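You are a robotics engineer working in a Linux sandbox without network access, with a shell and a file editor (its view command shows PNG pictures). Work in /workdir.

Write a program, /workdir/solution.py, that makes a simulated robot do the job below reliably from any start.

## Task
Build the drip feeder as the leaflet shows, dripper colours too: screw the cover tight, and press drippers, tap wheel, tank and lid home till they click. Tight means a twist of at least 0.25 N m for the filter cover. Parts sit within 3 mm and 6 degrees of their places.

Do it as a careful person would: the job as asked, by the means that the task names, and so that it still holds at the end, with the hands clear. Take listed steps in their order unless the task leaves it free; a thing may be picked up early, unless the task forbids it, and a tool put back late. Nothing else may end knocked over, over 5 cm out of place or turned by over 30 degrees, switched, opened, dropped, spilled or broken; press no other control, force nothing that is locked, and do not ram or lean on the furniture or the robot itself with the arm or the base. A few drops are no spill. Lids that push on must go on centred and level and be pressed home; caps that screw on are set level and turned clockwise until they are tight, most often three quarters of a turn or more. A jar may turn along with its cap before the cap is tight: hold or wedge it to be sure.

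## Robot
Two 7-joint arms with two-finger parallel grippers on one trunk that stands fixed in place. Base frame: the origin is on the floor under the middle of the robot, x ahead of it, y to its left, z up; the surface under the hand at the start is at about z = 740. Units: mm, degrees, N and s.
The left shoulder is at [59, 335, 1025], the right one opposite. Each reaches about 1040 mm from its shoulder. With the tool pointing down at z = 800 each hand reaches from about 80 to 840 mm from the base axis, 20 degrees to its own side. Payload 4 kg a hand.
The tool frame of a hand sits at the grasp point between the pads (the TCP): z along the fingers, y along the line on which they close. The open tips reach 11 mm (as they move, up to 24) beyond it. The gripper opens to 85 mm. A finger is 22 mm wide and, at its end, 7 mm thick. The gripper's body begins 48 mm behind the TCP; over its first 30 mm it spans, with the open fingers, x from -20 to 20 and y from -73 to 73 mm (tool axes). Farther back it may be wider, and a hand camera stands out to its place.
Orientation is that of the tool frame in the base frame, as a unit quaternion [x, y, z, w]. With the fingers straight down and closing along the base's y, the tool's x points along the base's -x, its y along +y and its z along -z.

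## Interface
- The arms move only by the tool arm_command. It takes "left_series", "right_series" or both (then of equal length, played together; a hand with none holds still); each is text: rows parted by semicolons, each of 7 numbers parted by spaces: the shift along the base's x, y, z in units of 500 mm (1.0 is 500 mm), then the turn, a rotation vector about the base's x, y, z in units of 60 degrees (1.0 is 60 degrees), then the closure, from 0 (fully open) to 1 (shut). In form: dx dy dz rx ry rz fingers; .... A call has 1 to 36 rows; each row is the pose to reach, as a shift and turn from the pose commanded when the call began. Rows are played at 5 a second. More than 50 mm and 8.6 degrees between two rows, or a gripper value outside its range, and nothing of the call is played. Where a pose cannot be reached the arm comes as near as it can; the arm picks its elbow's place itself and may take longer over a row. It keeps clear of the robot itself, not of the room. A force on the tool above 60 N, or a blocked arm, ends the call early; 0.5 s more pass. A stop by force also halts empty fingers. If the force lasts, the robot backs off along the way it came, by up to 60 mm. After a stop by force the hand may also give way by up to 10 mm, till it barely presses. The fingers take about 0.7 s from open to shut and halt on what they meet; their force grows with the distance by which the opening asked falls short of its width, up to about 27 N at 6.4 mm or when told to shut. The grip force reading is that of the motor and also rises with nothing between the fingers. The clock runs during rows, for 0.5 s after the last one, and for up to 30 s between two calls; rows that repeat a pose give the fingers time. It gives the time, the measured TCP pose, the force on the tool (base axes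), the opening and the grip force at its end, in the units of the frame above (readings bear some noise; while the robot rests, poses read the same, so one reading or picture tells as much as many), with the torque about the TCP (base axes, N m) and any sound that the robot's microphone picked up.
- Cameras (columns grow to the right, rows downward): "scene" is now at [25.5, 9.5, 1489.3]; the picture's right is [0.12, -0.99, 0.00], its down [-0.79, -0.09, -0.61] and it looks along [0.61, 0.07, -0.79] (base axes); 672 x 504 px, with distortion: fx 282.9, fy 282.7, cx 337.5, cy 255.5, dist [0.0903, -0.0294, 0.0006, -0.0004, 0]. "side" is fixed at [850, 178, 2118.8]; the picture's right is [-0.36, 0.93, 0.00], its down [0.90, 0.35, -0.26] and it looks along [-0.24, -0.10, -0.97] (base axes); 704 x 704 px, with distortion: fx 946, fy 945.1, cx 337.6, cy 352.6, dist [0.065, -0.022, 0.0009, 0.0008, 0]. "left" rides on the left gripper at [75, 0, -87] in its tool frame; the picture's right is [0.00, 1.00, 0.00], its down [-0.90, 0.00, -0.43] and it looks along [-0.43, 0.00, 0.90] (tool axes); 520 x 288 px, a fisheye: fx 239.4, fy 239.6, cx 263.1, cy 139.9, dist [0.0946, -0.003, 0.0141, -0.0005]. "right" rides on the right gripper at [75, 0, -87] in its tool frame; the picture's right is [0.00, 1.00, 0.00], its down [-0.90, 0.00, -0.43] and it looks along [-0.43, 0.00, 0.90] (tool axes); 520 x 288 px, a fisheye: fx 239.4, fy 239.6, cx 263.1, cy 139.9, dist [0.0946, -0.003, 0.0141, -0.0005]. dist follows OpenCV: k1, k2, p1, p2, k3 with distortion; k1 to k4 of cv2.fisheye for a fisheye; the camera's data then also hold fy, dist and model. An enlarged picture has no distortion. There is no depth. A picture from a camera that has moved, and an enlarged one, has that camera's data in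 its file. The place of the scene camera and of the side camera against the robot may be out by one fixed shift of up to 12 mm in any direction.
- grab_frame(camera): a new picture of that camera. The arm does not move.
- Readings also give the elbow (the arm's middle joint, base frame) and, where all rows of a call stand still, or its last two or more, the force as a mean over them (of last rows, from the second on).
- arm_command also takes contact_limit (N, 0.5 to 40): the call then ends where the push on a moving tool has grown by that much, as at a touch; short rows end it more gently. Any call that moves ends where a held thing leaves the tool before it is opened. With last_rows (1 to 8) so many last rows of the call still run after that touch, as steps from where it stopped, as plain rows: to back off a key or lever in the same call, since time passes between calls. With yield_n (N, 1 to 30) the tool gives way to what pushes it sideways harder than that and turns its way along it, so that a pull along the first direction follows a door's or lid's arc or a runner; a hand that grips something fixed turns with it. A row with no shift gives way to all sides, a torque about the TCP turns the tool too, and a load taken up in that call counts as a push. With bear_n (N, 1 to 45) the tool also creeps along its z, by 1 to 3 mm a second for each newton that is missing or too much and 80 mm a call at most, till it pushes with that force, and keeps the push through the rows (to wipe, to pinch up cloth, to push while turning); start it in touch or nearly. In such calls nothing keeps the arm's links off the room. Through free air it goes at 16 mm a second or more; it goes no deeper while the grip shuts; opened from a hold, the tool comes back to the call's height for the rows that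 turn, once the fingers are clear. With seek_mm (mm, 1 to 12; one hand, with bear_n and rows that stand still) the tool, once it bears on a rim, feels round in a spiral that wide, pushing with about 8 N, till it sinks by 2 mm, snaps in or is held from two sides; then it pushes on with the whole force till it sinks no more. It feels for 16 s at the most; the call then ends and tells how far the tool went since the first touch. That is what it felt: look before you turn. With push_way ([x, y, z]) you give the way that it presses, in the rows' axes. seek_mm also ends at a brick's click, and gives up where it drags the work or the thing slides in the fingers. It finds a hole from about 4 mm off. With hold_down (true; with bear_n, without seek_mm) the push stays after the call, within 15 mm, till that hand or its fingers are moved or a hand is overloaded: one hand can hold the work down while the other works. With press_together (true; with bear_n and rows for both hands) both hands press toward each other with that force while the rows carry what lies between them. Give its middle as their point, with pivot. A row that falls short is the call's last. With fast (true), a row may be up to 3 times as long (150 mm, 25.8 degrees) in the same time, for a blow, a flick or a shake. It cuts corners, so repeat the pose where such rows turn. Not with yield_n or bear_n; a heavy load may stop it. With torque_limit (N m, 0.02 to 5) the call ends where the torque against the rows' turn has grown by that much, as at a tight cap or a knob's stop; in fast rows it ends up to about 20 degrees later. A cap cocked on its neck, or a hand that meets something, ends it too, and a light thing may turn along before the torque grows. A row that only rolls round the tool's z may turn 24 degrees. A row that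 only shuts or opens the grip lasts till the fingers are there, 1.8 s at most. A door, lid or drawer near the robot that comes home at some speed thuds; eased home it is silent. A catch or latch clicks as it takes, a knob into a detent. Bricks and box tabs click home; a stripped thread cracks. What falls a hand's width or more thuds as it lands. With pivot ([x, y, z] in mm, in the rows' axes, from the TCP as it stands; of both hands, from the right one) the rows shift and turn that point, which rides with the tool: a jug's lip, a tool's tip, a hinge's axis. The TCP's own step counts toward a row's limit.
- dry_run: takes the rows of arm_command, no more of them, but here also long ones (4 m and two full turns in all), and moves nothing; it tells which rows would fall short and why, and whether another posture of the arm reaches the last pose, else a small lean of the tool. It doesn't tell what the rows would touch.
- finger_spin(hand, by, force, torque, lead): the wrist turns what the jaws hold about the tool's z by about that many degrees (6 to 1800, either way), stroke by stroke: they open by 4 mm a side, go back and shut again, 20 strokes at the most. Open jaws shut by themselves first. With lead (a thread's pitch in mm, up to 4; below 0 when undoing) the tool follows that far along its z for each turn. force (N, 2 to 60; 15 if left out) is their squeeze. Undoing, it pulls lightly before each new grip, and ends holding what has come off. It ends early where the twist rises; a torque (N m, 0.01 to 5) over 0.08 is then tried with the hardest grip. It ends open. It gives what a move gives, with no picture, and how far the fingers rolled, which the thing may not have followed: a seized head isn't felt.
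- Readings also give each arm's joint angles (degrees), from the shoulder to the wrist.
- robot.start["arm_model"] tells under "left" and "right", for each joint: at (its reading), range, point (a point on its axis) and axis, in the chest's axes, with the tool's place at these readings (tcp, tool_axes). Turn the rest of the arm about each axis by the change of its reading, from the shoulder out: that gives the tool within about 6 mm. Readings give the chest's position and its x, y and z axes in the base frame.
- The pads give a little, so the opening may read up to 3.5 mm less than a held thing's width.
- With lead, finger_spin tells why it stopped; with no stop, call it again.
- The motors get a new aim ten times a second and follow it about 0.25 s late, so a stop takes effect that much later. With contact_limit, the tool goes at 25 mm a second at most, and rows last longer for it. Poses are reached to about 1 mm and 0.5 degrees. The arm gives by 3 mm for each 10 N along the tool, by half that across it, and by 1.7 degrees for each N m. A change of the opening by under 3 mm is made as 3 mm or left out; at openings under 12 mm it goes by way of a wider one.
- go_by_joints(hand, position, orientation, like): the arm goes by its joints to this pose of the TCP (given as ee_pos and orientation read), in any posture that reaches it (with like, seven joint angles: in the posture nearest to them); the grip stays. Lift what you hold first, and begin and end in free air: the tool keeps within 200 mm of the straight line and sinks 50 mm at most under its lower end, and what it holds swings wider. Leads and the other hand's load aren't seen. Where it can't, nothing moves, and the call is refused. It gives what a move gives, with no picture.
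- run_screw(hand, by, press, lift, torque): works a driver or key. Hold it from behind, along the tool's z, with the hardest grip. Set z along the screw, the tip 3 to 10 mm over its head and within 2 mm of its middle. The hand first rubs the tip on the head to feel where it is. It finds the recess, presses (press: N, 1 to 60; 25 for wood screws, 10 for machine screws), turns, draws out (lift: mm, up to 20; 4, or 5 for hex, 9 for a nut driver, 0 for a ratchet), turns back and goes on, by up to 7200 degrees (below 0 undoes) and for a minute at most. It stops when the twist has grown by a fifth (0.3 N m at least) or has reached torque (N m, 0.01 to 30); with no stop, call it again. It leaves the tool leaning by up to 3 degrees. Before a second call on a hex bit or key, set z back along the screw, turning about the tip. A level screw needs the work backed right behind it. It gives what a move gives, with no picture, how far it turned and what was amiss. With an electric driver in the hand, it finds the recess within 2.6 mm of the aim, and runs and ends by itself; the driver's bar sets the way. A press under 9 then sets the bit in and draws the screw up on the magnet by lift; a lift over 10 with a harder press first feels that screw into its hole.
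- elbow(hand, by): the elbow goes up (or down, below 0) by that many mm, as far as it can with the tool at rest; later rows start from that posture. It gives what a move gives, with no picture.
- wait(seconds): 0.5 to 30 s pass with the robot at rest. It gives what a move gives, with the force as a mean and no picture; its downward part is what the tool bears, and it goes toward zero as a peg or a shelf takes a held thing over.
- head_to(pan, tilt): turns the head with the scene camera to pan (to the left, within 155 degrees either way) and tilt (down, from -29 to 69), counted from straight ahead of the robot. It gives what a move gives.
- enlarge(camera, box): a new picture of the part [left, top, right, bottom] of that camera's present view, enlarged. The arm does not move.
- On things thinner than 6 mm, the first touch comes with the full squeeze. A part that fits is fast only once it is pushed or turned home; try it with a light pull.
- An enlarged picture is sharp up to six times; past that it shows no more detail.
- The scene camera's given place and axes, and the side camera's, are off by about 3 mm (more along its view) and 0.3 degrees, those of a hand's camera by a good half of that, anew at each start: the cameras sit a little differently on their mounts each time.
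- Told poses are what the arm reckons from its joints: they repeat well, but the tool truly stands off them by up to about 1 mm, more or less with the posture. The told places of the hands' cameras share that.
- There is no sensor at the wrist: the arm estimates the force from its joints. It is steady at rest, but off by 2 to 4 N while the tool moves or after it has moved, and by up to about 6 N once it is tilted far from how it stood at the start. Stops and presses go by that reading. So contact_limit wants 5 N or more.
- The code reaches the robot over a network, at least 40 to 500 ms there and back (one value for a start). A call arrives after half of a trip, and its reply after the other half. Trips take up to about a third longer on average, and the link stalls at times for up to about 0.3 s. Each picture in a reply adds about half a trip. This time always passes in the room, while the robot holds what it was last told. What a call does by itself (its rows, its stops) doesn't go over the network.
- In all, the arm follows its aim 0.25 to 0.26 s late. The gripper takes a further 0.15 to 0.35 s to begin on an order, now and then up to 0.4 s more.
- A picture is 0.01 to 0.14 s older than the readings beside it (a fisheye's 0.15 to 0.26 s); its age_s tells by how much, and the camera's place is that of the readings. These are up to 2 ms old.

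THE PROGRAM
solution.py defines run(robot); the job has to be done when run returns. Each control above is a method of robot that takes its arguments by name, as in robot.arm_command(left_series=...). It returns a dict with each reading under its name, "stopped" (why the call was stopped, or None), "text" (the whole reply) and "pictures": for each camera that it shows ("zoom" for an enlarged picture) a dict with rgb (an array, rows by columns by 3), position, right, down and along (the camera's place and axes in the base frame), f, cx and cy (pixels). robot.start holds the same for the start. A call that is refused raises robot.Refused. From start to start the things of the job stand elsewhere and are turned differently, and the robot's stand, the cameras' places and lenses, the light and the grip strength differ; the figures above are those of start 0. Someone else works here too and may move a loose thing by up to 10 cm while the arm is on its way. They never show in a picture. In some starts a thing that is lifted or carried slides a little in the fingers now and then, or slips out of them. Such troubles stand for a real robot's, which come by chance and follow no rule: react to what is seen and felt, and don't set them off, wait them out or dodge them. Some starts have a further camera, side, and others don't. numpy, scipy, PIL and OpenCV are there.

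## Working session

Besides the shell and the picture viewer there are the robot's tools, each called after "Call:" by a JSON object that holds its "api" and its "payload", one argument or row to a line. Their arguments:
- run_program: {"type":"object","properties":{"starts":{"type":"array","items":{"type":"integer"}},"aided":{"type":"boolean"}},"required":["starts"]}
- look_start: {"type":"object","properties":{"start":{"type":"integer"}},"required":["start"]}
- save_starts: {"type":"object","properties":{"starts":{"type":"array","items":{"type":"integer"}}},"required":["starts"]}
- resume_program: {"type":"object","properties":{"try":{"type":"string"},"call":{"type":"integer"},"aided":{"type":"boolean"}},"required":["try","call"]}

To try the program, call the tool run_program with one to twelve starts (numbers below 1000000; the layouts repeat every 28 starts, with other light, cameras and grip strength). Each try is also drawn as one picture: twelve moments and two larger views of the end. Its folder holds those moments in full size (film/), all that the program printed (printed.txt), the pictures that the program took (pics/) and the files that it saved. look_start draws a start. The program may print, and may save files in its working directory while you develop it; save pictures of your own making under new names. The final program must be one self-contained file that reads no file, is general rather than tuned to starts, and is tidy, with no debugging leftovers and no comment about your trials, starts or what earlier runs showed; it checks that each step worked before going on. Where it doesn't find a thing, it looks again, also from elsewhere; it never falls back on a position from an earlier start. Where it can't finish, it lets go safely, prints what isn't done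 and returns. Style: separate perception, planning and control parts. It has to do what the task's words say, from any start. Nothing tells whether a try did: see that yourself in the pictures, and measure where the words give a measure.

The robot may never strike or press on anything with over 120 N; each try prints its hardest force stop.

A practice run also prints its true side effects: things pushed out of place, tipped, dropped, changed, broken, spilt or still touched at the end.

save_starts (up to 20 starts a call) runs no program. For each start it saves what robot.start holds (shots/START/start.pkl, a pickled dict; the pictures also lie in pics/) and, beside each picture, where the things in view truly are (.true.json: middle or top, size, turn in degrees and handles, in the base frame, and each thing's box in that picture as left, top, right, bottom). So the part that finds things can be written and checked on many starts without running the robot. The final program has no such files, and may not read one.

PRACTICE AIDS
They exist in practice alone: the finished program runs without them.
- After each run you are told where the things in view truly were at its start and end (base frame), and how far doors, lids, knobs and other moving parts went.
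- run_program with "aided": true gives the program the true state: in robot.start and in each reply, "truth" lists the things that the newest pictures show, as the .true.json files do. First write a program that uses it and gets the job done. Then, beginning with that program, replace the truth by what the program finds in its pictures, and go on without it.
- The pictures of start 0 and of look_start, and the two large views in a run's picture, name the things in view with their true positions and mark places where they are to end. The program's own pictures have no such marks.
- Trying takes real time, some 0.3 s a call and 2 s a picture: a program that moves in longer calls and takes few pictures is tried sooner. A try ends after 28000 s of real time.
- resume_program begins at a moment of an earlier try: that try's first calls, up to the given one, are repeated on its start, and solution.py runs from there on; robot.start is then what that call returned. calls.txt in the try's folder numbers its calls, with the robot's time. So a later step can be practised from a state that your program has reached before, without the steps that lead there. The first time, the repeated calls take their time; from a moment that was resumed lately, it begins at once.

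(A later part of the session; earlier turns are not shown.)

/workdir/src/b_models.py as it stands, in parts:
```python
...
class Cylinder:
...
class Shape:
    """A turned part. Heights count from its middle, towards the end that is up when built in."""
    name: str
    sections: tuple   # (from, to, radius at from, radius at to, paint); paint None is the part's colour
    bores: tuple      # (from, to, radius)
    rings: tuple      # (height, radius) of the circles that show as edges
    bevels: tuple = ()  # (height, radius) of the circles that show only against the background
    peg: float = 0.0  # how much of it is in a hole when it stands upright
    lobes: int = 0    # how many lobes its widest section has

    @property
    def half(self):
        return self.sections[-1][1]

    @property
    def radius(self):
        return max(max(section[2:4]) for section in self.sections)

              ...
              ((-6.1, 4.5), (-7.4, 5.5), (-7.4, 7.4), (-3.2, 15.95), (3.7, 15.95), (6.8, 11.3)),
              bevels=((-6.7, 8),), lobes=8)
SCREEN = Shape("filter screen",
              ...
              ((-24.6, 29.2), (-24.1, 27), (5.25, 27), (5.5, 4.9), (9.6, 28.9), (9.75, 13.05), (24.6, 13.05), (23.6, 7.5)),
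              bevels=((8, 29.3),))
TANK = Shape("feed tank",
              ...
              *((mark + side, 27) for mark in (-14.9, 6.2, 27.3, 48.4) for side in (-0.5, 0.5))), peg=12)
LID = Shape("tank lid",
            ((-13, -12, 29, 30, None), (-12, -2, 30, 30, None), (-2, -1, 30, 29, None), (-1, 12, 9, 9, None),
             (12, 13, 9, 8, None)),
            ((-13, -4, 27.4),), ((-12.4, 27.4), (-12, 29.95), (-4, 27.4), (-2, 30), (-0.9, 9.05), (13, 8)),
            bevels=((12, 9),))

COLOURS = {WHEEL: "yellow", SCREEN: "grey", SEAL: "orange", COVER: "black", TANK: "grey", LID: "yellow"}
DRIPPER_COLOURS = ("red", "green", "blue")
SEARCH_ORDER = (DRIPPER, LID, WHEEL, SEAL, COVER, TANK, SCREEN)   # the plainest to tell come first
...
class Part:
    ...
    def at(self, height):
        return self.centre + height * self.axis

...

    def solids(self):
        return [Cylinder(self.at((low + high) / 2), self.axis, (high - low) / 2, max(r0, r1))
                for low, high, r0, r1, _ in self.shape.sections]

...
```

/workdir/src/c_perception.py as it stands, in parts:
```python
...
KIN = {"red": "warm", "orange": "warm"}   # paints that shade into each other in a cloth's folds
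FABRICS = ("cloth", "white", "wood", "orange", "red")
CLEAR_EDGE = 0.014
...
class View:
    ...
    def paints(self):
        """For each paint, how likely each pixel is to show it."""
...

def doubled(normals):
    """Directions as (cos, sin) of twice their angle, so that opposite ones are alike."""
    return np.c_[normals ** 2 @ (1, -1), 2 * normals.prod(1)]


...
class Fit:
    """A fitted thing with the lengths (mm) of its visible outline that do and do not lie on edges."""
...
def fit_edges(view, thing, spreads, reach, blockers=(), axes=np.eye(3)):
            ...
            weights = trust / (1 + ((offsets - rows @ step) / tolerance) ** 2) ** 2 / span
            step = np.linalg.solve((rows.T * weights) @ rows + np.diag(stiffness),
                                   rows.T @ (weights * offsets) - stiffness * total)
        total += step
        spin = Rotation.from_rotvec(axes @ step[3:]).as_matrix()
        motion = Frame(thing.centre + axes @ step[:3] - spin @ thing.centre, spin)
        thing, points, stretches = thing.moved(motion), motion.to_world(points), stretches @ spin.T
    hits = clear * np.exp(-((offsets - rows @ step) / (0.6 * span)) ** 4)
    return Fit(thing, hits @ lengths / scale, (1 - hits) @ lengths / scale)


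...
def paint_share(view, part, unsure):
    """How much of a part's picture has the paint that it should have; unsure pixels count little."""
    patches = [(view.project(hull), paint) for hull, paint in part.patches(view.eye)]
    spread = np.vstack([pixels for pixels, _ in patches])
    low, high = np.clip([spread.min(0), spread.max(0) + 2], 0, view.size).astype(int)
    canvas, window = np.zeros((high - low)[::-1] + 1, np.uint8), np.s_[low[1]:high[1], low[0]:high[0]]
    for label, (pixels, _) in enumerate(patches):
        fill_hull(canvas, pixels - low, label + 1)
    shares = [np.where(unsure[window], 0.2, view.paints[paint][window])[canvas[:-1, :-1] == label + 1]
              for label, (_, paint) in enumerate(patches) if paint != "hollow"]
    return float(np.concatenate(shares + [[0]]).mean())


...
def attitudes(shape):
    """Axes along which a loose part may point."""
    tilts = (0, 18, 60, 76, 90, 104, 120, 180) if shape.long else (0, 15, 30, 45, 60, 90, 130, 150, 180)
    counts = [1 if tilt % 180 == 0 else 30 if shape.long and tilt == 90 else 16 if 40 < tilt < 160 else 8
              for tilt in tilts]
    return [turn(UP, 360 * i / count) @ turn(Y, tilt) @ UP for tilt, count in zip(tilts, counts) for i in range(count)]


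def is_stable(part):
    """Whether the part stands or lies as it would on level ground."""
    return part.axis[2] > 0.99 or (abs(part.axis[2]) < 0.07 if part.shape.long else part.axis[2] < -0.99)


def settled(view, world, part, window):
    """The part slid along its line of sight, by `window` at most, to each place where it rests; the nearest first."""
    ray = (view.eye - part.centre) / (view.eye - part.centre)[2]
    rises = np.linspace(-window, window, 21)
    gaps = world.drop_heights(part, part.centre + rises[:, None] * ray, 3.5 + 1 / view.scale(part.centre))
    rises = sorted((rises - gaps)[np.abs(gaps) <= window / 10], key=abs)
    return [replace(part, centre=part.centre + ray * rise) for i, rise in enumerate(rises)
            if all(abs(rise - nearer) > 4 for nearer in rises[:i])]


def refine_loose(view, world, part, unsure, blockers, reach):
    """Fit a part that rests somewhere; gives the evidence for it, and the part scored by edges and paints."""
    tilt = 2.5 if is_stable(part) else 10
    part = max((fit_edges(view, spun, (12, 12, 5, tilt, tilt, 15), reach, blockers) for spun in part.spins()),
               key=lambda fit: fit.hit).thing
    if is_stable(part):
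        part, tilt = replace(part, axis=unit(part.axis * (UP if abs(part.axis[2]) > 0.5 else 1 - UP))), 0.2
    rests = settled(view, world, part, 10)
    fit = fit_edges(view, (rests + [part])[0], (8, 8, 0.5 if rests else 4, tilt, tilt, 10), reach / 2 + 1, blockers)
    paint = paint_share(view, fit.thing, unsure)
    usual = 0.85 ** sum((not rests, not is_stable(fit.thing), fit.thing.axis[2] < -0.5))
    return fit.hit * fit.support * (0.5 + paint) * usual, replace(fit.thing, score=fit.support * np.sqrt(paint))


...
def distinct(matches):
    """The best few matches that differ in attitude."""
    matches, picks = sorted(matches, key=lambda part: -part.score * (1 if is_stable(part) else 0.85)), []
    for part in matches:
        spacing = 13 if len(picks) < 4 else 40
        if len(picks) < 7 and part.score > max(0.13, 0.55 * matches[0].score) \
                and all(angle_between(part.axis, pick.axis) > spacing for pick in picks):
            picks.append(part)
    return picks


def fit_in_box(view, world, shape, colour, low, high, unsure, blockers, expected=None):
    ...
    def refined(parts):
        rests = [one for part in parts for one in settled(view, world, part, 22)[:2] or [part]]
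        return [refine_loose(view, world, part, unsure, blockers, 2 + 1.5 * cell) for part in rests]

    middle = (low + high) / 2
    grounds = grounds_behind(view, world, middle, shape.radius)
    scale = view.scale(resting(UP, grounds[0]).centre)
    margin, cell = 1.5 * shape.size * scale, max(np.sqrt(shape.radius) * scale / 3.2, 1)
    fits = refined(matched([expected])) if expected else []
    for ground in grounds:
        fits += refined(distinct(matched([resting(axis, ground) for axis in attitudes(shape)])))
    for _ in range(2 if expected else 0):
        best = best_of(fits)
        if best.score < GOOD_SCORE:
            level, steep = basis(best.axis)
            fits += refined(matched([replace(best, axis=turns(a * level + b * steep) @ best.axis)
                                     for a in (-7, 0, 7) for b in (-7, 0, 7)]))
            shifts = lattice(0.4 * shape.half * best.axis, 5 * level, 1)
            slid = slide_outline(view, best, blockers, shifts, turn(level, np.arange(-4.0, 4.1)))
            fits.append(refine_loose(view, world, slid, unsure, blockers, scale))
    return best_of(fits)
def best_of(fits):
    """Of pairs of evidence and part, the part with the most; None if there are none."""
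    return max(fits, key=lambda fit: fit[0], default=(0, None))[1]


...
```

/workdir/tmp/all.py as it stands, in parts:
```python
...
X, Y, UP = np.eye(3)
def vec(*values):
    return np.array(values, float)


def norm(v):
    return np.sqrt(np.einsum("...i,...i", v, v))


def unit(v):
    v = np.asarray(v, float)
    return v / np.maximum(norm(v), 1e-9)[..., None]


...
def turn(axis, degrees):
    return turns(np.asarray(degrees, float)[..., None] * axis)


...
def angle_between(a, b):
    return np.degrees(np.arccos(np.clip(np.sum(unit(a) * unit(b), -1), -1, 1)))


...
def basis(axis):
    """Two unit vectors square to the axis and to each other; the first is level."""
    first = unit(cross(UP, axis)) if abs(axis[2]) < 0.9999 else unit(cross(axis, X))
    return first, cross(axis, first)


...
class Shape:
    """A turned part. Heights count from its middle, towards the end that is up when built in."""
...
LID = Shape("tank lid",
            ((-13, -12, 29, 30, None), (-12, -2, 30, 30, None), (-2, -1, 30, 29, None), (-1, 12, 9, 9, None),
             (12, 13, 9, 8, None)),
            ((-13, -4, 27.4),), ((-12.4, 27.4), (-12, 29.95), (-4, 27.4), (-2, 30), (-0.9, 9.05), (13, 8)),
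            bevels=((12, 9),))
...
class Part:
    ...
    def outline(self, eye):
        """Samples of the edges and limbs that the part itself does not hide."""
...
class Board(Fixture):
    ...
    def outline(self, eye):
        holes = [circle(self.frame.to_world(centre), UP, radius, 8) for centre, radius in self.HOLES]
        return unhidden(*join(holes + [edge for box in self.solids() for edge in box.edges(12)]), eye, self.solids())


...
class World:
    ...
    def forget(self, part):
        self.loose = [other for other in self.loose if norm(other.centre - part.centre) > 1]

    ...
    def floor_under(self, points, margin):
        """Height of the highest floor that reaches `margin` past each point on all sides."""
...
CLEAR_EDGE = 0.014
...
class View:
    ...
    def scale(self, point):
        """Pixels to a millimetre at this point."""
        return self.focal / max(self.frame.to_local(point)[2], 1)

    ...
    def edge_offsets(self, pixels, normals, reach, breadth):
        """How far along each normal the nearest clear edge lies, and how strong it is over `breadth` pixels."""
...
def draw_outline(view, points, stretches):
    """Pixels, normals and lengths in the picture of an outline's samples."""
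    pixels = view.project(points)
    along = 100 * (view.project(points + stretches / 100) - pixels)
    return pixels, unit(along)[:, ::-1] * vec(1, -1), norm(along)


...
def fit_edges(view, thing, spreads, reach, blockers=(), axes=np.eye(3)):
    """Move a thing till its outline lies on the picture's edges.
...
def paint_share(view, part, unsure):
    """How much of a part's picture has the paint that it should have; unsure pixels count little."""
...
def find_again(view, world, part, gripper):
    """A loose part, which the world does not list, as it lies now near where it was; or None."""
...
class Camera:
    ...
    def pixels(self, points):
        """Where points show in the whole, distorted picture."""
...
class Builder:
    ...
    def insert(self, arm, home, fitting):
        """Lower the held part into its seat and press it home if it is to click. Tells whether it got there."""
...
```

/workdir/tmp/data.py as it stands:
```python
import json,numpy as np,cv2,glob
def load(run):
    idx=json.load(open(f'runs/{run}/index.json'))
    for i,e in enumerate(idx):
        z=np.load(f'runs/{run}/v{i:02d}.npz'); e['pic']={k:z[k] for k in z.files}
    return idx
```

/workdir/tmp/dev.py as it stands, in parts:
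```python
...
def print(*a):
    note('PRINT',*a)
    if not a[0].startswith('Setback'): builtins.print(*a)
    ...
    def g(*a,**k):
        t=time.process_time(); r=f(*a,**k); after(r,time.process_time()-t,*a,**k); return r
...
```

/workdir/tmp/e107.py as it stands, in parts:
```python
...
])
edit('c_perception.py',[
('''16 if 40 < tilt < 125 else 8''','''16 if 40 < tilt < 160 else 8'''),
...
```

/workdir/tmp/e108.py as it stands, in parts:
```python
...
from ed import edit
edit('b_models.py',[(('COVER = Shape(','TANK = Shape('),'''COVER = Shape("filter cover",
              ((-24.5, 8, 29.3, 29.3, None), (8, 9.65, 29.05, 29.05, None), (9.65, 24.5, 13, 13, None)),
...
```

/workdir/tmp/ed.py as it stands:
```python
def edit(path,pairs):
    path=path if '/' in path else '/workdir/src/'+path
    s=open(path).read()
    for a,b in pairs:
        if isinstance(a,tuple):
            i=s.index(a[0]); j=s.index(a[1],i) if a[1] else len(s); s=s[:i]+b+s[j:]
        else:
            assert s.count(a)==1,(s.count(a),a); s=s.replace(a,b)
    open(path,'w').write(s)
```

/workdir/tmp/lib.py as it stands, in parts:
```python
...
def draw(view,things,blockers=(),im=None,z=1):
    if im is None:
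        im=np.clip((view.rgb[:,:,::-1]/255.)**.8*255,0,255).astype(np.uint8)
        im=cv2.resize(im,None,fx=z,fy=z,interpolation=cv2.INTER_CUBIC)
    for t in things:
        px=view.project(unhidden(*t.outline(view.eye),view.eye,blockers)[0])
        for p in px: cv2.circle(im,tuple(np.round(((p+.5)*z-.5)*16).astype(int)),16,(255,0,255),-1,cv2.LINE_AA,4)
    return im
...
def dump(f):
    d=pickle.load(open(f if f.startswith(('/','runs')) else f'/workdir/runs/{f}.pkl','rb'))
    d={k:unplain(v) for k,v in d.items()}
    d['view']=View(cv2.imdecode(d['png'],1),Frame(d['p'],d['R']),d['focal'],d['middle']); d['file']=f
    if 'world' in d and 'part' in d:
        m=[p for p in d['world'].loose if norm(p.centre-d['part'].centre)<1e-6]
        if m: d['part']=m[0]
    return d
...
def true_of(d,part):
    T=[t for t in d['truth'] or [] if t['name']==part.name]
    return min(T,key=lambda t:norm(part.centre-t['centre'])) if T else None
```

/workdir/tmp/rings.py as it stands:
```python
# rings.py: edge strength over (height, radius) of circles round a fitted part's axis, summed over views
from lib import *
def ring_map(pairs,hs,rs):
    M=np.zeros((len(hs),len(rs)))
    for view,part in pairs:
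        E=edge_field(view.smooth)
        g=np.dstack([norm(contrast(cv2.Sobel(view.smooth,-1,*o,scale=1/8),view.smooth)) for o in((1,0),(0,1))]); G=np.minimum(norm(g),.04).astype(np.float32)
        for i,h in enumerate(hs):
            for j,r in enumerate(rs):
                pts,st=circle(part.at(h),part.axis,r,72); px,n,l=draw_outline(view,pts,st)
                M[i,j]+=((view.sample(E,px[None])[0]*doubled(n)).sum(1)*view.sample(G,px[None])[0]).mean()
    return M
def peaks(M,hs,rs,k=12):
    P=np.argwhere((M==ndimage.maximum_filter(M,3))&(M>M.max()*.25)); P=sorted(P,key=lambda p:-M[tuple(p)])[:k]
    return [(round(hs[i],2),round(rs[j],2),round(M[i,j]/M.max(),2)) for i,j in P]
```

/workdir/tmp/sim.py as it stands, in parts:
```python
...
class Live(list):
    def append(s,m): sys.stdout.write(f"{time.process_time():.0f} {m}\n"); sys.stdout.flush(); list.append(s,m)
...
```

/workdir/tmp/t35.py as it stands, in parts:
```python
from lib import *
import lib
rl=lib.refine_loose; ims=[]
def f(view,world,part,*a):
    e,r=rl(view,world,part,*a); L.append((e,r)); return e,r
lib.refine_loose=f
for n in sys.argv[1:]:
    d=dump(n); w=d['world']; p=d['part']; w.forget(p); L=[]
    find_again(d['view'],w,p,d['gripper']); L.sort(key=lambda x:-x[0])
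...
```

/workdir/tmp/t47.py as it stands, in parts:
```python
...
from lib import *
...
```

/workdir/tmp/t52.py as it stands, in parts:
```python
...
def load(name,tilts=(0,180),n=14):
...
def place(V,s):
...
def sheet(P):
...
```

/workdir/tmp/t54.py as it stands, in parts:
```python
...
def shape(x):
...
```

View /workdir/tmp/m.jpg

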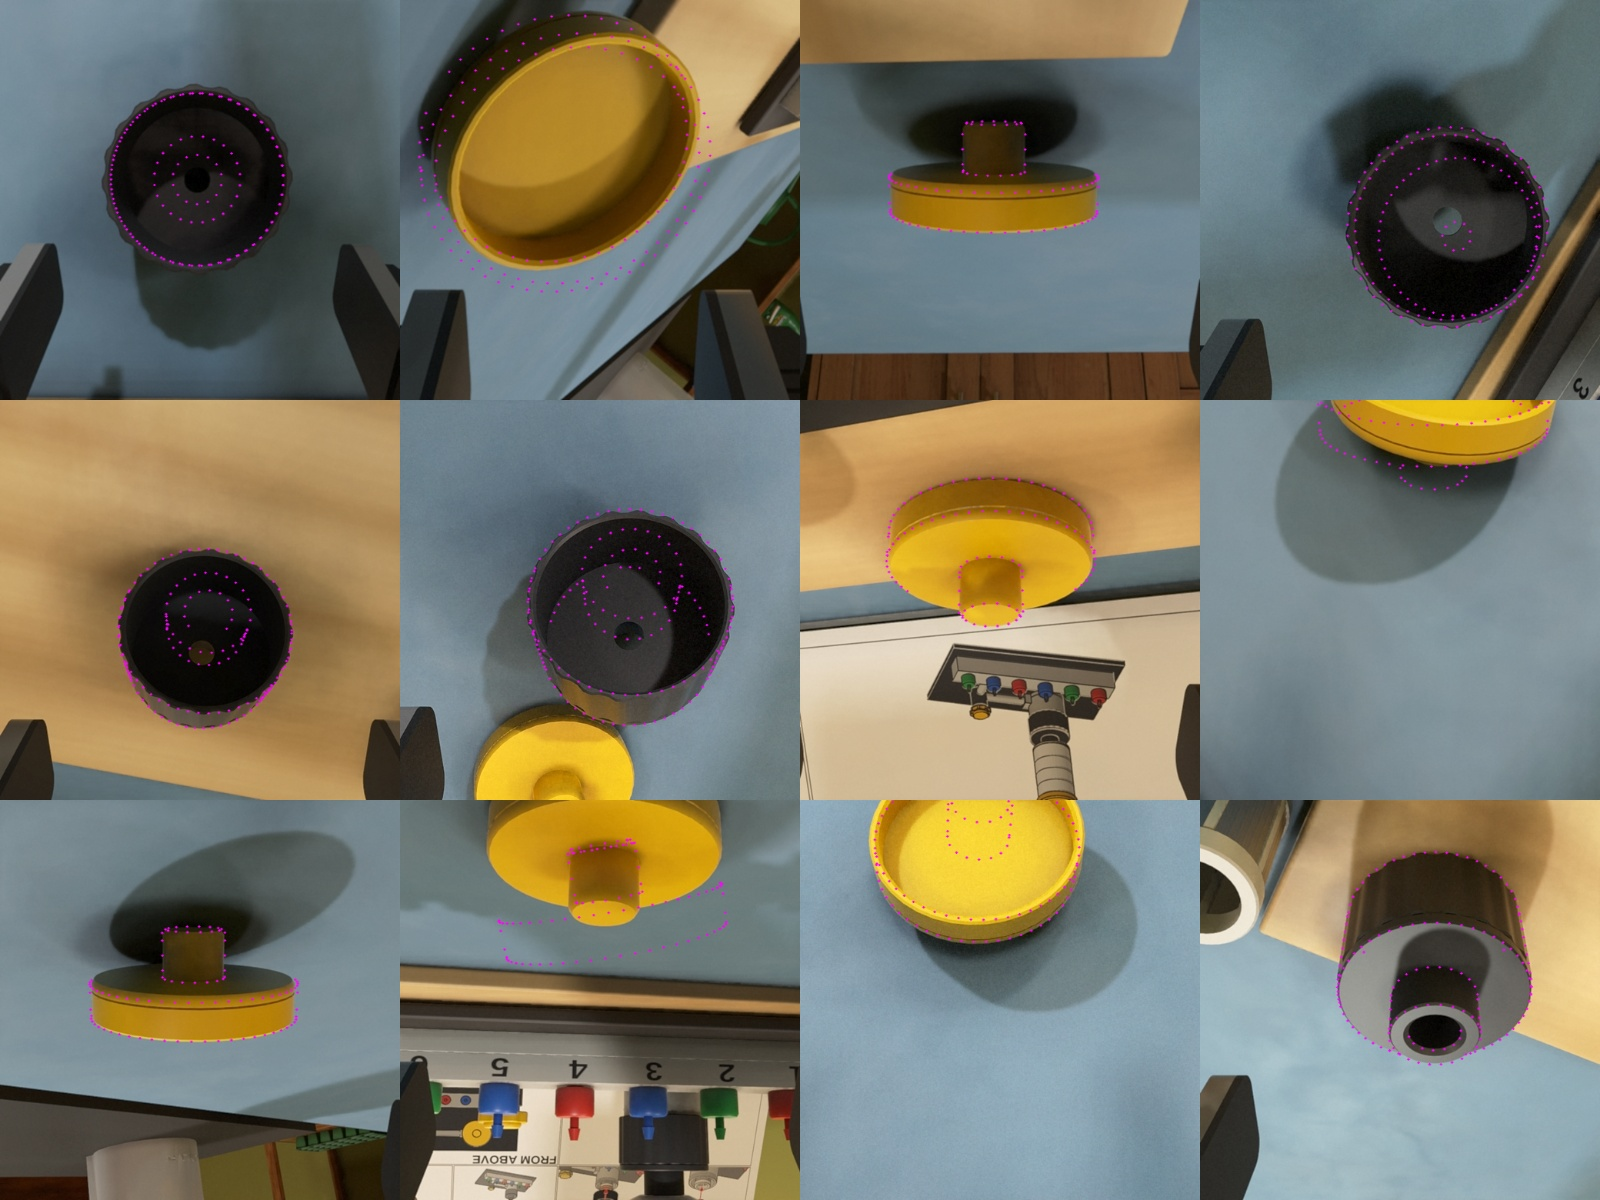

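```bash
cd /workdir; export OMP_NUM_THREADS=1 OPENBLAS_NUM_THREADS=1; cat > tmp/e109.py <<'E'
import sys; sys.path.insert(0,'/workdir/tmp')
from ed import edit
edit('b_models.py',[
('''    peg: float = 0.0  # how much of it is in a hole when it stands upright
    lobes: int = 0    # how many lobes its widest section has
''','''    rests: tuple = (0, 90, 180)  # the tilts at which it rests on level ground
    peg: float = 0.0    # how much of it is in a hole when it stands upright
    lobes: int = 0      # how many lobes its widest section has
'''),
("bevels=((-6.7, 8),), lobes=8)","bevels=((-6.7, 8),), rests=(0, 180), lobes=8)"),
("bevels=((8, 29.3),))","bevels=((8, 29.3),), rests=(0, 90, 137, 180))"),
("bevels=((12, 9),))","bevels=((12, 9),), rests=(0, 147, 180))"),
('''    def solids(self):
        return [Cylinder(self.at((low''','''    def upended(self):
        """The part turned over, with its widest section in the same place."""
        low, high = max(self.shape.sections, key=lambda section: section[2] + section[3])[:2]
        return replace(self, centre=self.at(low + high), axis=-self.axis)

    def levelled(self):
        """The part at the tilt at which it would rest on level ground, or None if it is far from any such."""
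        tilt = angle_between(self.axis, UP)
        rest = min(self.shape.rests, key=lambda rest: abs(rest - tilt))
        if abs(rest - tilt) > (4 if self.shape.long and rest else 8):
            return None
        return replace(self, axis=turn(basis(self.axis)[0], rest) @ UP)

    def solids(self):
        return [Cylinder(self.at((low'''),
])
edit('c_perception.py',[
('''    tilts = (0, 18, 60, 76, 90, 104, 120, 180) if shape.long else (0, 15, 30, 45, 60, 90, 130, 150, 180)
''','''    tilts = sorted({*shape.rests, *((18, 60, 76, 104, 120) if shape.long else (15, 30, 45, 60, 90, 120, 160))})
'''),
(('def is_stable','def settled'),''),
('''    tilt = 2.5 if is_stable(part) else 10
''','''    tilt = 2.5 if part.levelled() else 10
'''),
('''    if is_stable(part):
        part, tilt = replace(part, axis=unit(part.axis * (UP if abs(part.axis[2]) > 0.5 else 1 - UP))), 0.2
''','''    if part.levelled():
        part, tilt = part.levelled(), 0.2
'''),
("not is_stable(fit.thing)","not fit.thing.levelled()"),
("(1 if is_stable(part) else 0.85)","(1 if part.levelled() else 0.85)"),
('''    for _ in range(2 if expected else 0):
''','''    if fits and not shape.long:
        fits += refined([best_of(fits).upended()])
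    for _ in range(2 if expected else 0):
'''),
('''view.paints[paint][window])[canvas''','''view.paints[SHEEN.get(paint, paint)][window])[canvas'''),
('''FABRICS = ''','''SHEEN = {"black": "grey"}                 # how a glossy paint may look
FABRICS = '''),
])
E
python3 tmp/e109.py;  python3 tmp/t35.py 019_start0/d149 019_start0/d213 019_start0/d216 019_start12/d153 019_start12/d165 019_start13/d094 019_start4/d007 019_start4/d135 019_start7/d122 019_start8/d005 019_start12/d077
```

```text
019_start0/d149 filter cover tilt 180 | 418 s0.71 t0 d3 | 418 s0.71 t0 d3 | 377 s0.69 t180 d1 | 377 s0.69 t180 d1 | 165 s0.50 t167 d5 |
019_start0/d213 tank lid tilt 147 | 314 s0.69 t147 d1 | 133 s0.50 t33 d12 | 34 s0.27 t25 d10 | 26 s0.19 t122 d18 | 20 s0.19 t115 d40 |
019_start0/d216 tank lid tilt 147 | 66 s0.39 t35 d13 | 66 s0.39 t35 d13 | 53 s0.35 t35 d13 | 45 s0.36 t147 d4 | 44 s0.35 t147 d4 |
019_start12/d153 filter cover tilt 137 | 360 s0.68 t137 d1 | 314 s0.64 t137 d1 | 277 s0.60 t137 d3 | 251 s0.57 t137 d3 | 247 s0.56 t137 d3 |
019_start12/d165 filter cover tilt 137 | 384 s0.68 t137 d1 | 384 s0.68 t137 d1 | 126 s0.43 t42 d16 | 124 s0.43 t42 d16 | 94 s0.37 t162 d9 |
019_start13/d094 filter cover tilt 137 | 310 s0.61 t137 d1 | 250 s0.55 t137 d1 | 214 s0.56 t43 d17 | 179 s0.51 t43 d17 | 143 s0.42 t180 d9 |
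019_start4/d007 tank lid tilt 0 | 118 s0.53 t0 d5 | 118 s0.52 t0 d5 | 118 s0.52 t0 d5 | 117 s0.52 t0 d5 | 114 s0.52 t0 d5 |
019_start4/d135 tank lid tilt 147 | 56 s0.40 t147 d5 | 56 s0.44 t154 d8 | 56 s0.40 t147 d5 | 56 s0.40 t147 d5 | 56 s0.39 t147 d5 |
019_start7/d122 tank lid tilt 180 | 346 s0.87 t180 d1 | 88 s0.49 t9 d7 | 35 s0.25 t29 d22 | 29 s0.26 t147 d12 | 27 s0.25 t78 d25 |
019_start8/d005 filter cover tilt 0 | 221 s0.55 t0 d1 | 220 s0.55 t0 d1 | 212 s0.54 t0 d1 | 202 s0.53 t0 d1 | 200 s0.53 t0 d1 |
019_start12/d077 orange seal tilt 180 | 299 s0.77 t180 d2 | 298 s0.77 t180 d2 | 156 s0.62 t0 d1 | 150 s0.60 t0 d1 | 150 s0.60 t0 d1 |
```

```bash
cd /workdir; export OMP_NUM_THREADS=1 OPENBLAS_NUM_THREADS=1; cat > tmp/t55.py <<'E'
from lib import *
ims=[]
for n in sys.argv[1:]:
    d=dump(n); w=d['world']; p=d['part']; w.forget(p); v=d['view']
    r=find_again(v,w,p,d['gripper']); t=true_of(d,r or p)
    print(n,t['centre'],t['tilt'],'eye',v.eye,'fit',r and r.centre, 'floor',w.floor_under(np.array([t['centre']],float),0))
    tp=replace(r or p,centre=vec(*t['centre']))
    if t['tilt']>100:
        tp=max((replace(tp,axis=turn(UP,a)@turn(Y,t['tilt'])@UP) for a in np.arange(0,360,3.)),key=lambda q:fit_edges(v,q,(1,1,1,.1,.1,.1),3).hit)
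    f=fit_edges(v,tp,(1,1,1,1,1,1),4); print('  from truth',f.hit,f.support,f.thing.centre-tp.centre,paint_share(v,f.thing,np.zeros(v.rgb.shape[:2],bool)))
    ims.append(cv2.resize(draw(v,[f.thing],z=2),(640,640)))
cv2.imwrite('tmp/m.jpg',np.hstack(ims))
E
python3 tmp/t55.py 019_start4/d007 019_start0/d216 019_start4/d135
```

```text
019_start4/d007 [698.0, 117.0, 763.0] 0 eye [536.42 156.58 847.06] fit [693.76 118.82 762.81] floor [750.]
  from truth 139.9165559575121 0.49953239031951024 [-0.11  0.67 -0.14] 0.9252405704107579
019_start0/d216 [504.0, 444.0, 755.0] 147 eye [496.53 277.24 838.65] fit [502.22 446.52 767.2 ] floor [740.]
  from truth 119.63317562026887 0.5257838026157902 [-1.    0.01 -0.49] 0.6202849397353345
019_start4/d135 [351.0, -36.0, 755.0] 147 eye [455.91 110.1  830.82] fit [354.23 -31.91 755.47] floor [740.]
  from truth 99.3790926366862 0.4280205134290873 [-0.    0.48 -0.42] 0.6109854756594588
```

View /workdir/tmp/m.jpg

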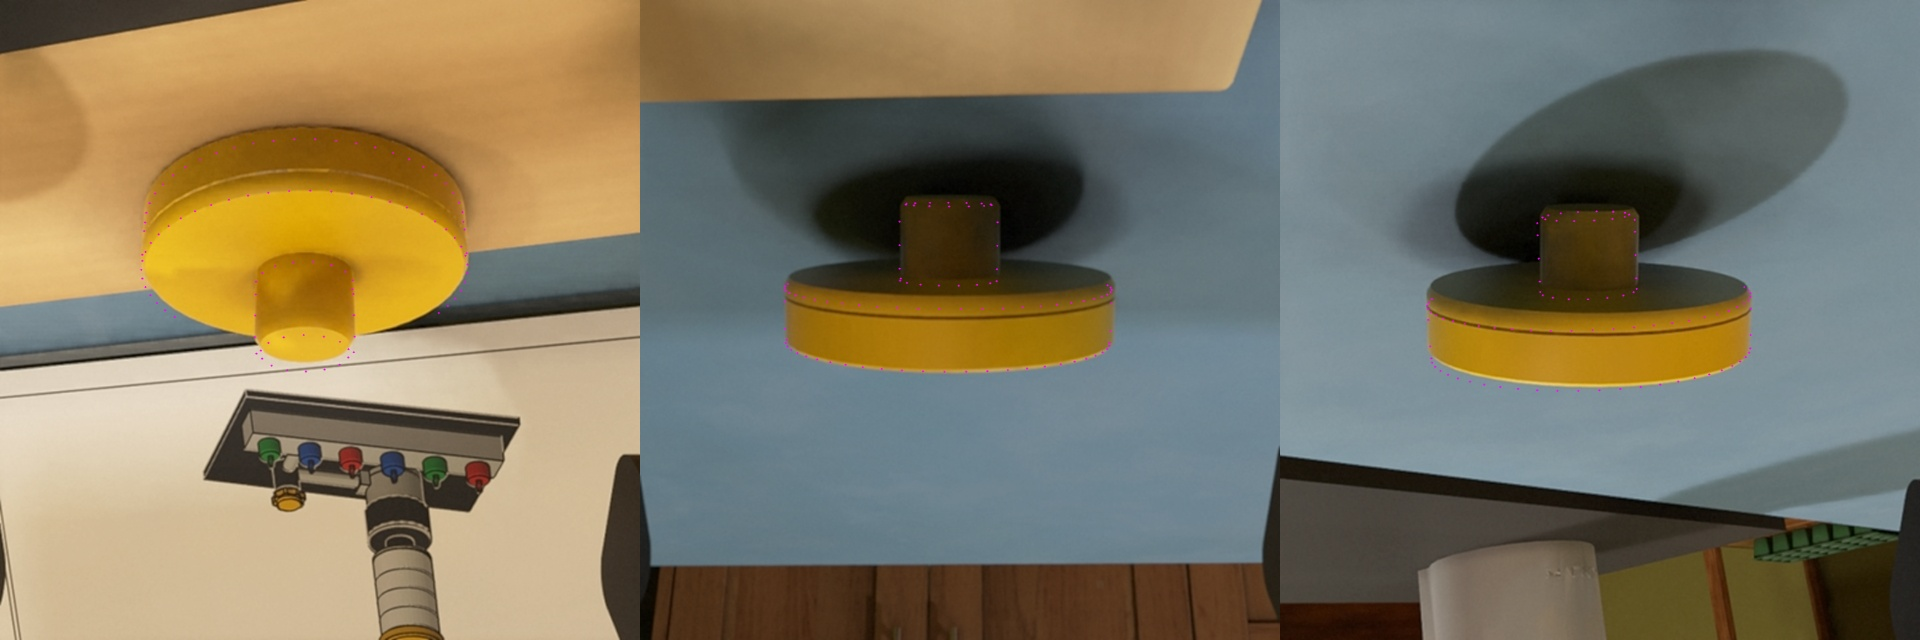

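```bash
cd /workdir; cat tmp/t54.py; cat tmp/t52.py | head -40
```

```text
from t52 import *
V=load('filter cover',n=12)
P=place(V[0]+V[180],COVER)
for f,s in pickle.load(open('tmp/heldlist.pkl','rb')):
    if s=='filter cover':
        d=dump(f); t=true_of(d,d['part'])
        if t and t['tilt']==0: P+=place([(d['view'],replace(d['part'],centre=vec(*t['centre']),axis=UP),d['gripper'])],COVER)
print(len(P))
def shape(x):
    return Shape("filter cover",((-24.5,8,x[1]+.1,x[1]+.1,None),(8,x[8]+.1,x[9]+.15,x[9]+.15,None),(x[8]+.1,24.5,13,13,None)),((-24.5,x[4],x[3]),(10,24.5,x[13])),
        ((x[0],x[1]),(x[2],x[3]),(x[4],x[3]),(x[6],x[7]),(x[8],x[9]),(x[10],x[11]),(x[12],x[13]),(x[8]+.2,13.05)),bevels=((8,x[1]+.1),))
def merit(s):
    F=[fit_edges(v,replace(p,shape=s),(1,1,.2,0,0,0),v.scale(p.centre),g.solids()) for v,p,g,_ in P]
    return np.array([np.mean([f.hit*f.support for f in F]),np.mean([f.support for f in F])])
print(merit(COVER))
x=vec(-24.4,29.25,-24.5,27,5.5,27,5.5,4.8,9.8,28.8,24.4,12.8,24.2,7.6); best=merit(shape(x)); print(best)
for step in (1,.5,.25):
    for i in [0,1,2,3,4,6,7,8,9,10,11,12,13]:
        for s in (1,-1):
            y=x.copy(); y[i]+=s*step*(1 if i%2==0 else .4); m=merit(shape(y))
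            if m[0]>best[0]: x,best=y,m; break
    print(x,best,flush=True)
from rings import *
def load(name,tilts=(0,180),n=14):
    V={t:[] for t in tilts}
    for f in sorted(glob.glob('runs/01[89]_start*/d*.pkl')):
        d=pickle.load(open(f,'rb'))
        if d['tag']!='again' or d['part'][1]!=name: continue
        d=dump(f); p=d['part']; t=true_of(d,p)
        if t is None or t['tilt'] not in tilts or norm(p.centre-t['centre'])>15: continue
        V[t['tilt']].append((d['view'],replace(p,centre=vec(*t['centre']),axis=UP*(1 if t['tilt']==0 else -1)),d['gripper']))
    return {t:v[::max(len(v)//n,1)] for t,v in V.items()}
def place(V,s):
    out=[]
    for v,p,g in V:
        p=replace(p,shape=s)
        best=max((fit_edges(v,slide_outline(v,q,g.solids(),lattice(3*X,3*Y,.5),np.eye(3)[None]),(1,1,.3,0,0,5),v.scale(p.centre),g.solids()) for q in p.spins()),key=lambda f:f.hit)
        out.append((v,best.thing,g,best))
    return out
def sheet(P):
    ims=[cv2.resize(draw(v,[p],g.solids()),(500,500)) for v,p,g,_ in P[::max(len(P)//6,1)][:6]]; ims=(ims+[0*ims[0]]*6)[:6]
    cv2.imwrite('tmp/m.jpg',np.vstack([np.hstack(ims[:3]),np.hstack(ims[3:])]))
def show(P,*boxes):
    print(len(P),'hit',np.mean([f.hit for *_,f in P]).round(),'sup',np.mean([f.support for *_,f in P]).round(2))
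    for hs,rs in boxes:
        hs,rs=np.arange(*hs,.5),np.arange(*rs,.2)
        M=ring_map([x[:2] for x in P],hs,rs); print([tuple(map(float,x)) for x in peaks(M,hs,rs,7)])
if __name__=='__main__':
    V=load('filter cover')
    s=Shape("filter cover",((-24.5, 8, 29.9, 29.9, None), (8, 10.7, 28.8, 28.8, None), (10.7, 24.5, 13, 13, None)),
              ((-24.5, 6.5, 27), (10, 24.5, 8)), ((-24.4, 29.25), (-24.5,27),(6.5,27),(6.5,5),(10.55, 28.65), (24.3, 12.7), (24.6, 9)))
    s=replace(s,sections=COVER.sections)
    P=place(V[180],s); show(P,((-27,-21),(25,31.5)),((0,13),(24,30)),((0,14),(3,8))); sheet(P)
    V=load('tank lid')
    s=replace(LID,rings=LID.rings+((-13,27.5),(-4,27.5)))
    P=place(V[180],s); show(P,((-15,-10),(26,31.5)),((-8,0),(25,31.5)))
    V=load('orange seal')
    P=place(V[180],SEAL); show(P,((-8,1),(3,12)),((-4,8),(14,17)))
```

```bash
cd /workdir; export OMP_NUM_THREADS=1 OPENBLAS_NUM_THREADS=1; cat > tmp/t56.py <<'E'
from t52 import *
V=load('tank lid',n=14)
P=place(V[0]+V[180][:6],LID)
H=[f for f,s in pickle.load(open('tmp/heldlist.pkl','rb')) if s=='tank lid']
for f in H[::max(len(H)//8,1)]:
    d=dump(f); t=true_of(d,d['part'])
    if t and t['tilt']==0: P+=place([(d['view'],replace(d['part'],centre=vec(*t['centre']),axis=UP),d['gripper'])],LID)
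for n in ['019_start4/d007','019_start0/d216','019_start4/d135','019_start0/d213']:
    d=dump(n); p=d['part']; v=d['view']; t=true_of(d,p); tp=replace(p,centre=vec(*t['centre']))
    tp=max((fit_edges(v,replace(tp,axis=turn(UP,a)@turn(Y,t['tilt'])@UP),(1,1,1,.1,.1,3),5) for a in np.arange(0,360,5.)),key=lambda f:f.hit).thing
    P+=[(v,tp,d['gripper'],None)]*2
print(len(P))
def shape(x):
    return Shape("tank lid",((-13,-12.4,x[1],30,None),(-12.4,x[8],30,30,None),(x[8],x[6],30,x[7],None),(x[6],x[12],9,9,None),(x[12],x[10],9,x[11],None)),((-13,x[4],x[3]),),
        ((x[0],x[1]),(x[2],x[3]),(x[4],x[3]),(x[5],30),(x[6],x[7]),(x[6]+.1,9.05),(x[10],x[11])),bevels=((x[8],30),(x[12],9)))
def merit(s):
    F=[fit_edges(v,replace(p,shape=s),(1,1,.3,0,0,.5),v.scale(p.centre),g.solids()) for v,p,g,_ in P]
    return np.array([np.mean([f.hit*f.support for f in F]),np.mean([f.support for f in F]),np.mean([f.support for f in F[-8:]])])
print(merit(LID))
x=vec(-12.8,29.8,-12.6,27.4,-4,-4.2,-1,29,-2,0,13,8,12); best=merit(shape(x)); print(best)
for step in (1,.5,.25):
    for i in [0,1,2,3,4,5,6,7,8,10,11,12]:
        for s in (1,-1):
            y=x.copy(); y[i]+=s*step*(.4 if i in(1,3,7,11) else .7)
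            if y[8]>=y[6] or y[12]>=y[10]: continue
            m=merit(shape(y))
            if m[0]*m[1]>best[0]*best[1]: x,best=y,m; break
    print(x,best,flush=True)
sheet([(v,fit_edges(v,replace(p,shape=shape(x)),(1,1,.3,0,0,.5),v.scale(p.centre),g.solids()).thing,g,0) for v,p,g,_ in P[-8::2]+P[:1]+P[-10:-9]])
E
time python3 tmp/t56.py
```

```text
43
[228.32   0.78   0.6 ]
[290.18   0.75   0.65]
[-12.8  29.8 -11.9  27.4  -4.   -3.5  -1.   29.4  -2.    0.   13.    8.   11.3] [332.03   0.79   0.64]
[-12.8   29.8  -11.9   27.4   -4.    -3.15  -1.    29.4   -2.35   0.    13.     8.    11.65] [344.07   0.81   0.76]
[-12.8   29.8  -11.9   27.5   -4.17  -3.15  -1.    29.3   -2.52   0.    13.18   8.    11.47] [360.59   0.83   0.76]
real	0m53.820s
user	0m47.415s
sys	0m2.661s
```

View /workdir/tmp/m.jpg

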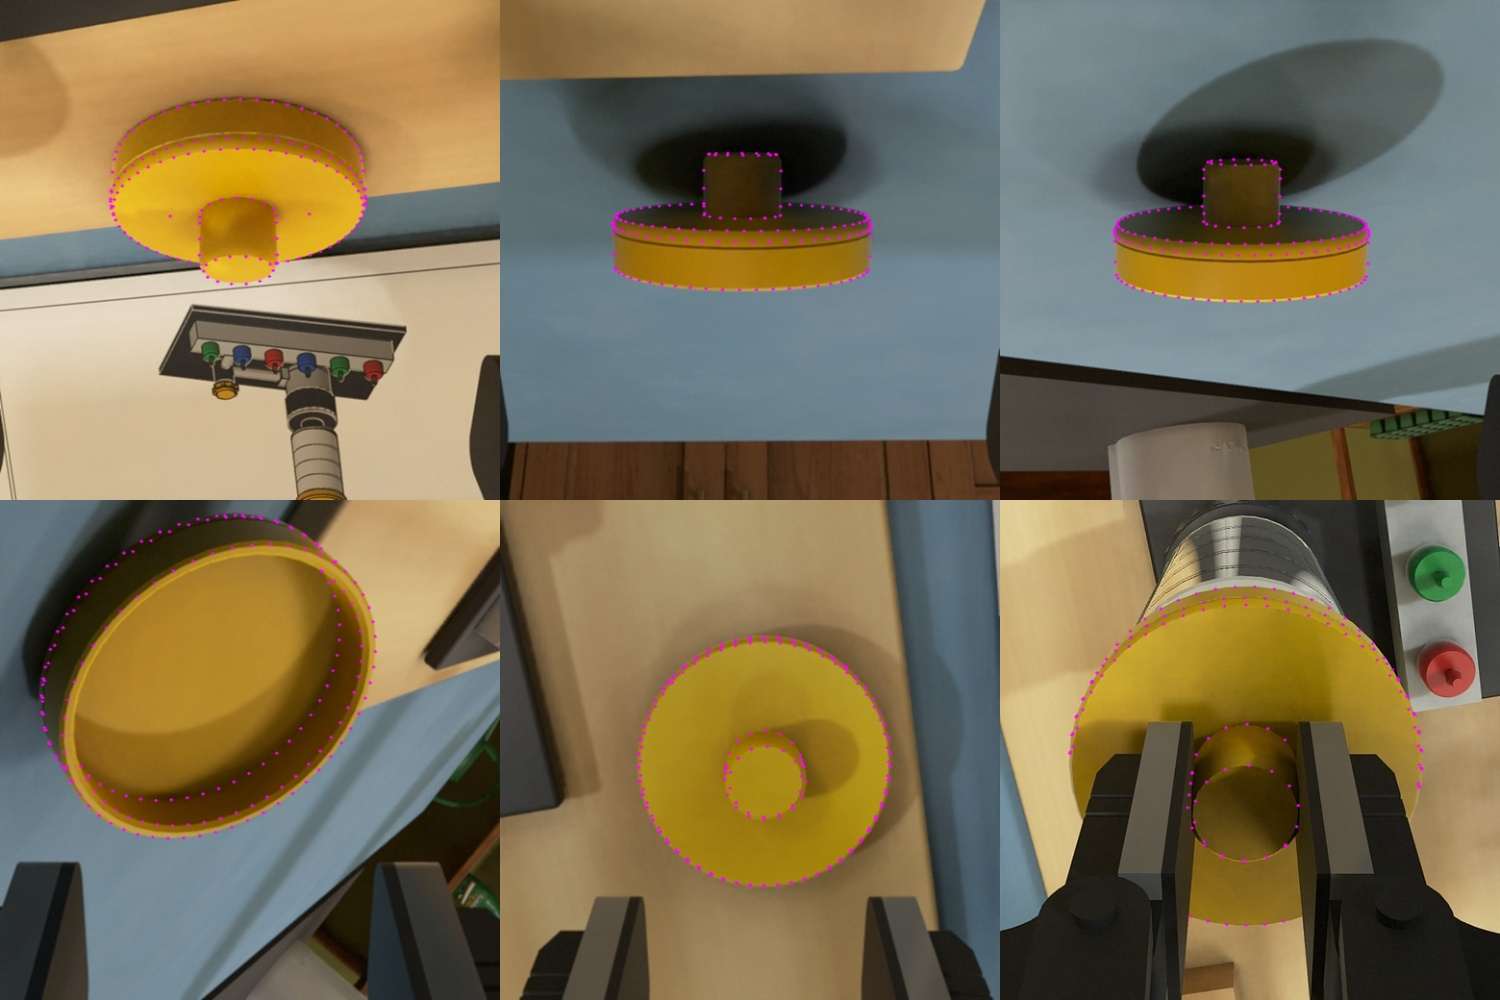

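```bash
cd /workdir; export OMP_NUM_THREADS=1 OPENBLAS_NUM_THREADS=1; cat tmp/held.sh; cat tmp/t42.py; tmp/held.sh "tank lid"; cat > tmp/e110.py <<'E'
import sys; sys.path.insert(0,'/workdir/tmp')
from ed import edit
edit('b_models.py',[(('LID = Shape(','COLOURS ='),'''LID = Shape("tank lid",
            ((-13, -12.4, 29.8, 30, None), (-12.4, -2.4, 30, 30, None), (-2.4, -1, 30, 29.3, None),
             (-1, 11.6, 9, 9, None), (11.6, 13, 9, 8, None)),
            ((-13, -4, 27.45),),
            ((-12.8, 29.8), (-12.2, 27.45), (-4, 27.45), (-4.3, 30), (-1, 29.3), (-0.9, 9.05), (13.1, 8)),
            bevels=((-2.4, 30), (11.6, 9)), rests=(0, 147, 180))

''')])
E
python3 tmp/e110.py; tmp/held.sh "tank lid"; python3 tmp/t35.py 019_start0/d213 019_start0/d216 019_start4/d007 019_start4/d135 019_start7/d122
```

```text
#!/bin/bash
export OMP_NUM_THREADS=1 OPENBLAS_NUM_THREADS=1; cd /workdir
python3 tmp/t45.py 0 2 "$@" > tmp/o0.txt 2>&1 & sleep 15; python3 tmp/t45.py 1 2 "$@" > tmp/o1.txt 2>&1; wait; cat tmp/o0.txt tmp/o1.txt | sort | cut -c1-100
python3 -c "
import pickle,numpy as np
R=[pickle.load(open(f'tmp/held{k}.pkl','rb')) for k in (0,1)]
for s in sorted({*R[0],*R[1]}):
    a=np.array(R[0].get(s,[])+R[1].get(s,[]),float); print(s,len(a),'ok',int(a[:,0].sum()),'slid ok',int(a[:,1].sum()),'score min/med',a[:,2].min().round(2),np.median(a[:,2]).round(2),'err',np.nanmean(a[:,3:],0).round(2))
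"
# held-fit hypotheses
from lib import *
import lib
fe=lib.fit_edges; ims=[]
def f(*a,**k):
    r=fe(*a,**k); L.append(r); return r
lib.fit_edges=f
for n in sys.argv[1:]:
    d=dump(n); p=d['part']; g=d['gripper']; v=d['view']; L=[]
    r=fit_held(v,g,p); t=true_of(d,p); per=len(p.spins())+1; F=L[per-1::per]; un=hidden_by(v,g.solids())
    ev=lambda x:x.hit*x.support*(.5+paint_share(v,x.thing,un))
    s=lambda x:f"e{ev(x):.0f} h{x.hit:.0f} m{x.missed:.0f} p{paint_share(v,x.thing,un):.2f} t{angle_between(x.thing.axis,UP):.0f} d{norm(x.thing.centre-t['centre']):.1f}"
    near=min(F,key=lambda x:norm(x.thing.centre-t['centre'])+abs(angle_between(x.thing.axis,UP)-t['tilt'])/3)
    print(n,p.name,'tilt',t['tilt'],'| first',s(F[0]),'| best',s(max(F,key=ev)),'| truest',s(near))
    ims+=[draw(v,[F[0].thing],g.solids()),draw(v,[near.thing],g.solids())]
ims+=[0*ims[0]]*(-len(ims)%4)
cv2.imwrite('tmp/m.jpg',np.vstack([np.hstack([cv2.resize(i,(450,450)) for i in ims[k:k+4]]) for k in range(0,len(ims),4)]))
tank lid 14 ok 14 slid ok 14 score min/med 0.55 0.62 err [1.51 0.31]
tank lid 14 ok 14 slid ok 14 score min/med 0.58 0.65 err [1.44 0.36]
019_start0/d213 tank lid tilt 147 | 420 s0.74 t147 d2 | 162 s0.51 t35 d11 | 45 s0.24 t42 d27 | 41 s0.22 t124 d19 | 33 s0.18 t85 d27 |
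019_start0/d216 tank lid tilt 147 | 201 s0.63 t147 d4 | 85 s0.41 t34 d12 | 24 s0.21 t147 d9 | 24 s0.26 t162 d10 | 23 s0.21 t147 d5 |
019_start4/d007 tank lid tilt 0 | 291 s0.70 t0 d3 | 288 s0.70 t0 d3 | 23 s0.19 t180 d24 | 21 s0.18 t180 d24 | 14 s0.11 t147 d32 |
019_start4/d135 tank lid tilt 147 | 180 s0.59 t147 d4 | 180 s0.60 t147 d4 | 179 s0.59 t147 d4 | 179 s0.59 t147 d4 | 179 s0.59 t147 d4 |
019_start7/d122 tank lid tilt 180 | 74 s0.36 t94 d18 | 72 s0.38 t101 d17 | 72 s0.38 t101 d17 | 66 s0.35 t97 d18 | 66 s0.35 t97 d18 |
```

```bash
cd /workdir; export OMP_NUM_THREADS=1 OPENBLAS_NUM_THREADS=1; cat > tmp/t57.py <<'E'
from lib import *
import lib
rl=lib.refine_loose; ims=[]
def f(view,world,part,*a):
    e,r=rl(view,world,part,*a); L.append((e,r)); return e,r
lib.refine_loose=f
for n in sys.argv[1:]:
    d=dump(n); w=d['world']; p=d['part']; w.forget(p); L=[]; v=d['view']
    find_again(v,w,p,d['gripper']); L.sort(key=lambda x:-x[0])
    for up in (1,-1):
        e,r=next(x for x in L if x[1].axis[2]*up>0)
        pts,st=r.outline(v.eye); px,nm,ln=draw_outline(v,pts,st); sc=v.scale(r.centre); span=max(2,.5*sc)
        off,s=v.edge_offsets(px,nm,span,np.clip(1.8*sc,2.6,11)); clear=np.clip(s/CLEAR_EDGE-.4,0,1); hit=clear*np.exp(-(off/(.6*span))**4)
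        h=(pts-r.centre)@r.axis; rad=norm(pts-r.at(h[:,None])); key=np.c_[h,rad].round(1)
        print(n,up,round(e),*[f"{tuple(map(float,k))}: {ln[m].sum()/sc:.0f} {hit[m].mean():.2f} s{np.median(s[m]):.3f}" for k in np.unique(key,axis=0) if (m:=(key==k).all(1)).sum()>3],sep='\n   ')
E
python3 tmp/t57.py 019_start0/d149
```

```text
019_start0/d149
   1
   418
   (8.0, 29.3): 194 0.98 s0.106
   (9.6, 28.9): 193 0.92 s0.112
   (23.6, 7.5): 55 0.17 s0.008
   (24.6, 13.0): 65 0.13 s0.007
   (24.6, 13.1): 32 0.08 s0.009
019_start0/d149
   -1
   377
   (-24.6, 29.2): 216 0.38 s0.109
   (-24.1, 27.0): 199 0.93 s0.104
   (5.3, 27.0): 155 0.81 s0.028
   (5.5, 4.9): 30 0.99 s0.187
```

```bash
cd /workdir; export OMP_NUM_THREADS=1 OPENBLAS_NUM_THREADS=1; (python3 tmp/t47.py 0 4 '01[6-9]_*' > tmp/b0.txt & python3 tmp/t47.py 1 4 '01[6-9]_*' > tmp/b1.txt; wait); cat tmp/b0.txt tmp/b1.txt | sort; cat > tmp/e111.py <<'E'
import sys; sys.path.insert(0,'/workdir/tmp')
from ed import edit
edit('c_perception.py',[('''    return Fit(thing, hits @ lengths / scale, (1 - hits) @ lengths / scale)
''','''    lengths = lengths / crowding(pixels, normals, lengths, span) / scale
    return Fit(thing, hits @ lengths, (1 - hits) @ lengths)
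'''),
('''def doubled(normals):''','''def crowding(pixels, normals, lengths, breadth):
    """For each sample of an outline, how many of its lines run along there, less than `breadth` pixels aside."""
    across, along = (np.abs((pixels * ways).sum(1)[:, None] - ways @ pixels.T) for ways in (normals, normals[:, ::-1] * vec(1, -1)))
    return np.maximum(((across < breadth) * np.clip(1 - along / (lengths + 1e-6), 0, 1)).sum(1), 1)


def doubled(normals):''')])
E
python3 tmp/e111.py
```

```text
142 median 1.38 time 1.39
143 median 1.31 time 1.42
BAD 018_start1/d049 tap wheel [ 1.2  2.9 -0.3] 0 0.7
BAD 018_start18/d069 orange seal [167.2 581.2  -0.2] 90 0.08
BAD 018_start18/d070 orange seal [147.4 569.3  -2.3] 53 0.1
BAD 018_start2/d095 feed tank [-0.1  4.1  0.5] 0 0.61
BAD 018_start6/d076 orange seal [156.9 496.7  -1.9] 59 0.16
BAD 018_start6/d077 orange seal [160.4 501.2  -1.8] 60 0.3
BAD 019_start0/d149 filter cover [-0.8  0.4  2.5] -180 0.71
BAD 019_start0/d216 tank lid [-1.5 -3.5  0.1] 0 0.63
BAD 019_start12/d173 filter cover [  64.3 -299.1    8.9] -90 0.23
BAD 019_start12/d184 filter cover [ 368.6 -227.3  695.2] 24 0.46
BAD 019_start12/d185 filter cover [ 378.3 -218.1  694. ] 0 0.45
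BAD 019_start4/d134 tank lid [-8.7 -6.8 12.2] -114 0.65
BAD 019_start4/d137 tank lid [-0.8  4.9 18.9] 57 0.12
BAD 019_start7/d122 tank lid [ 7.3 -4.  16.4] -86 0.36
```

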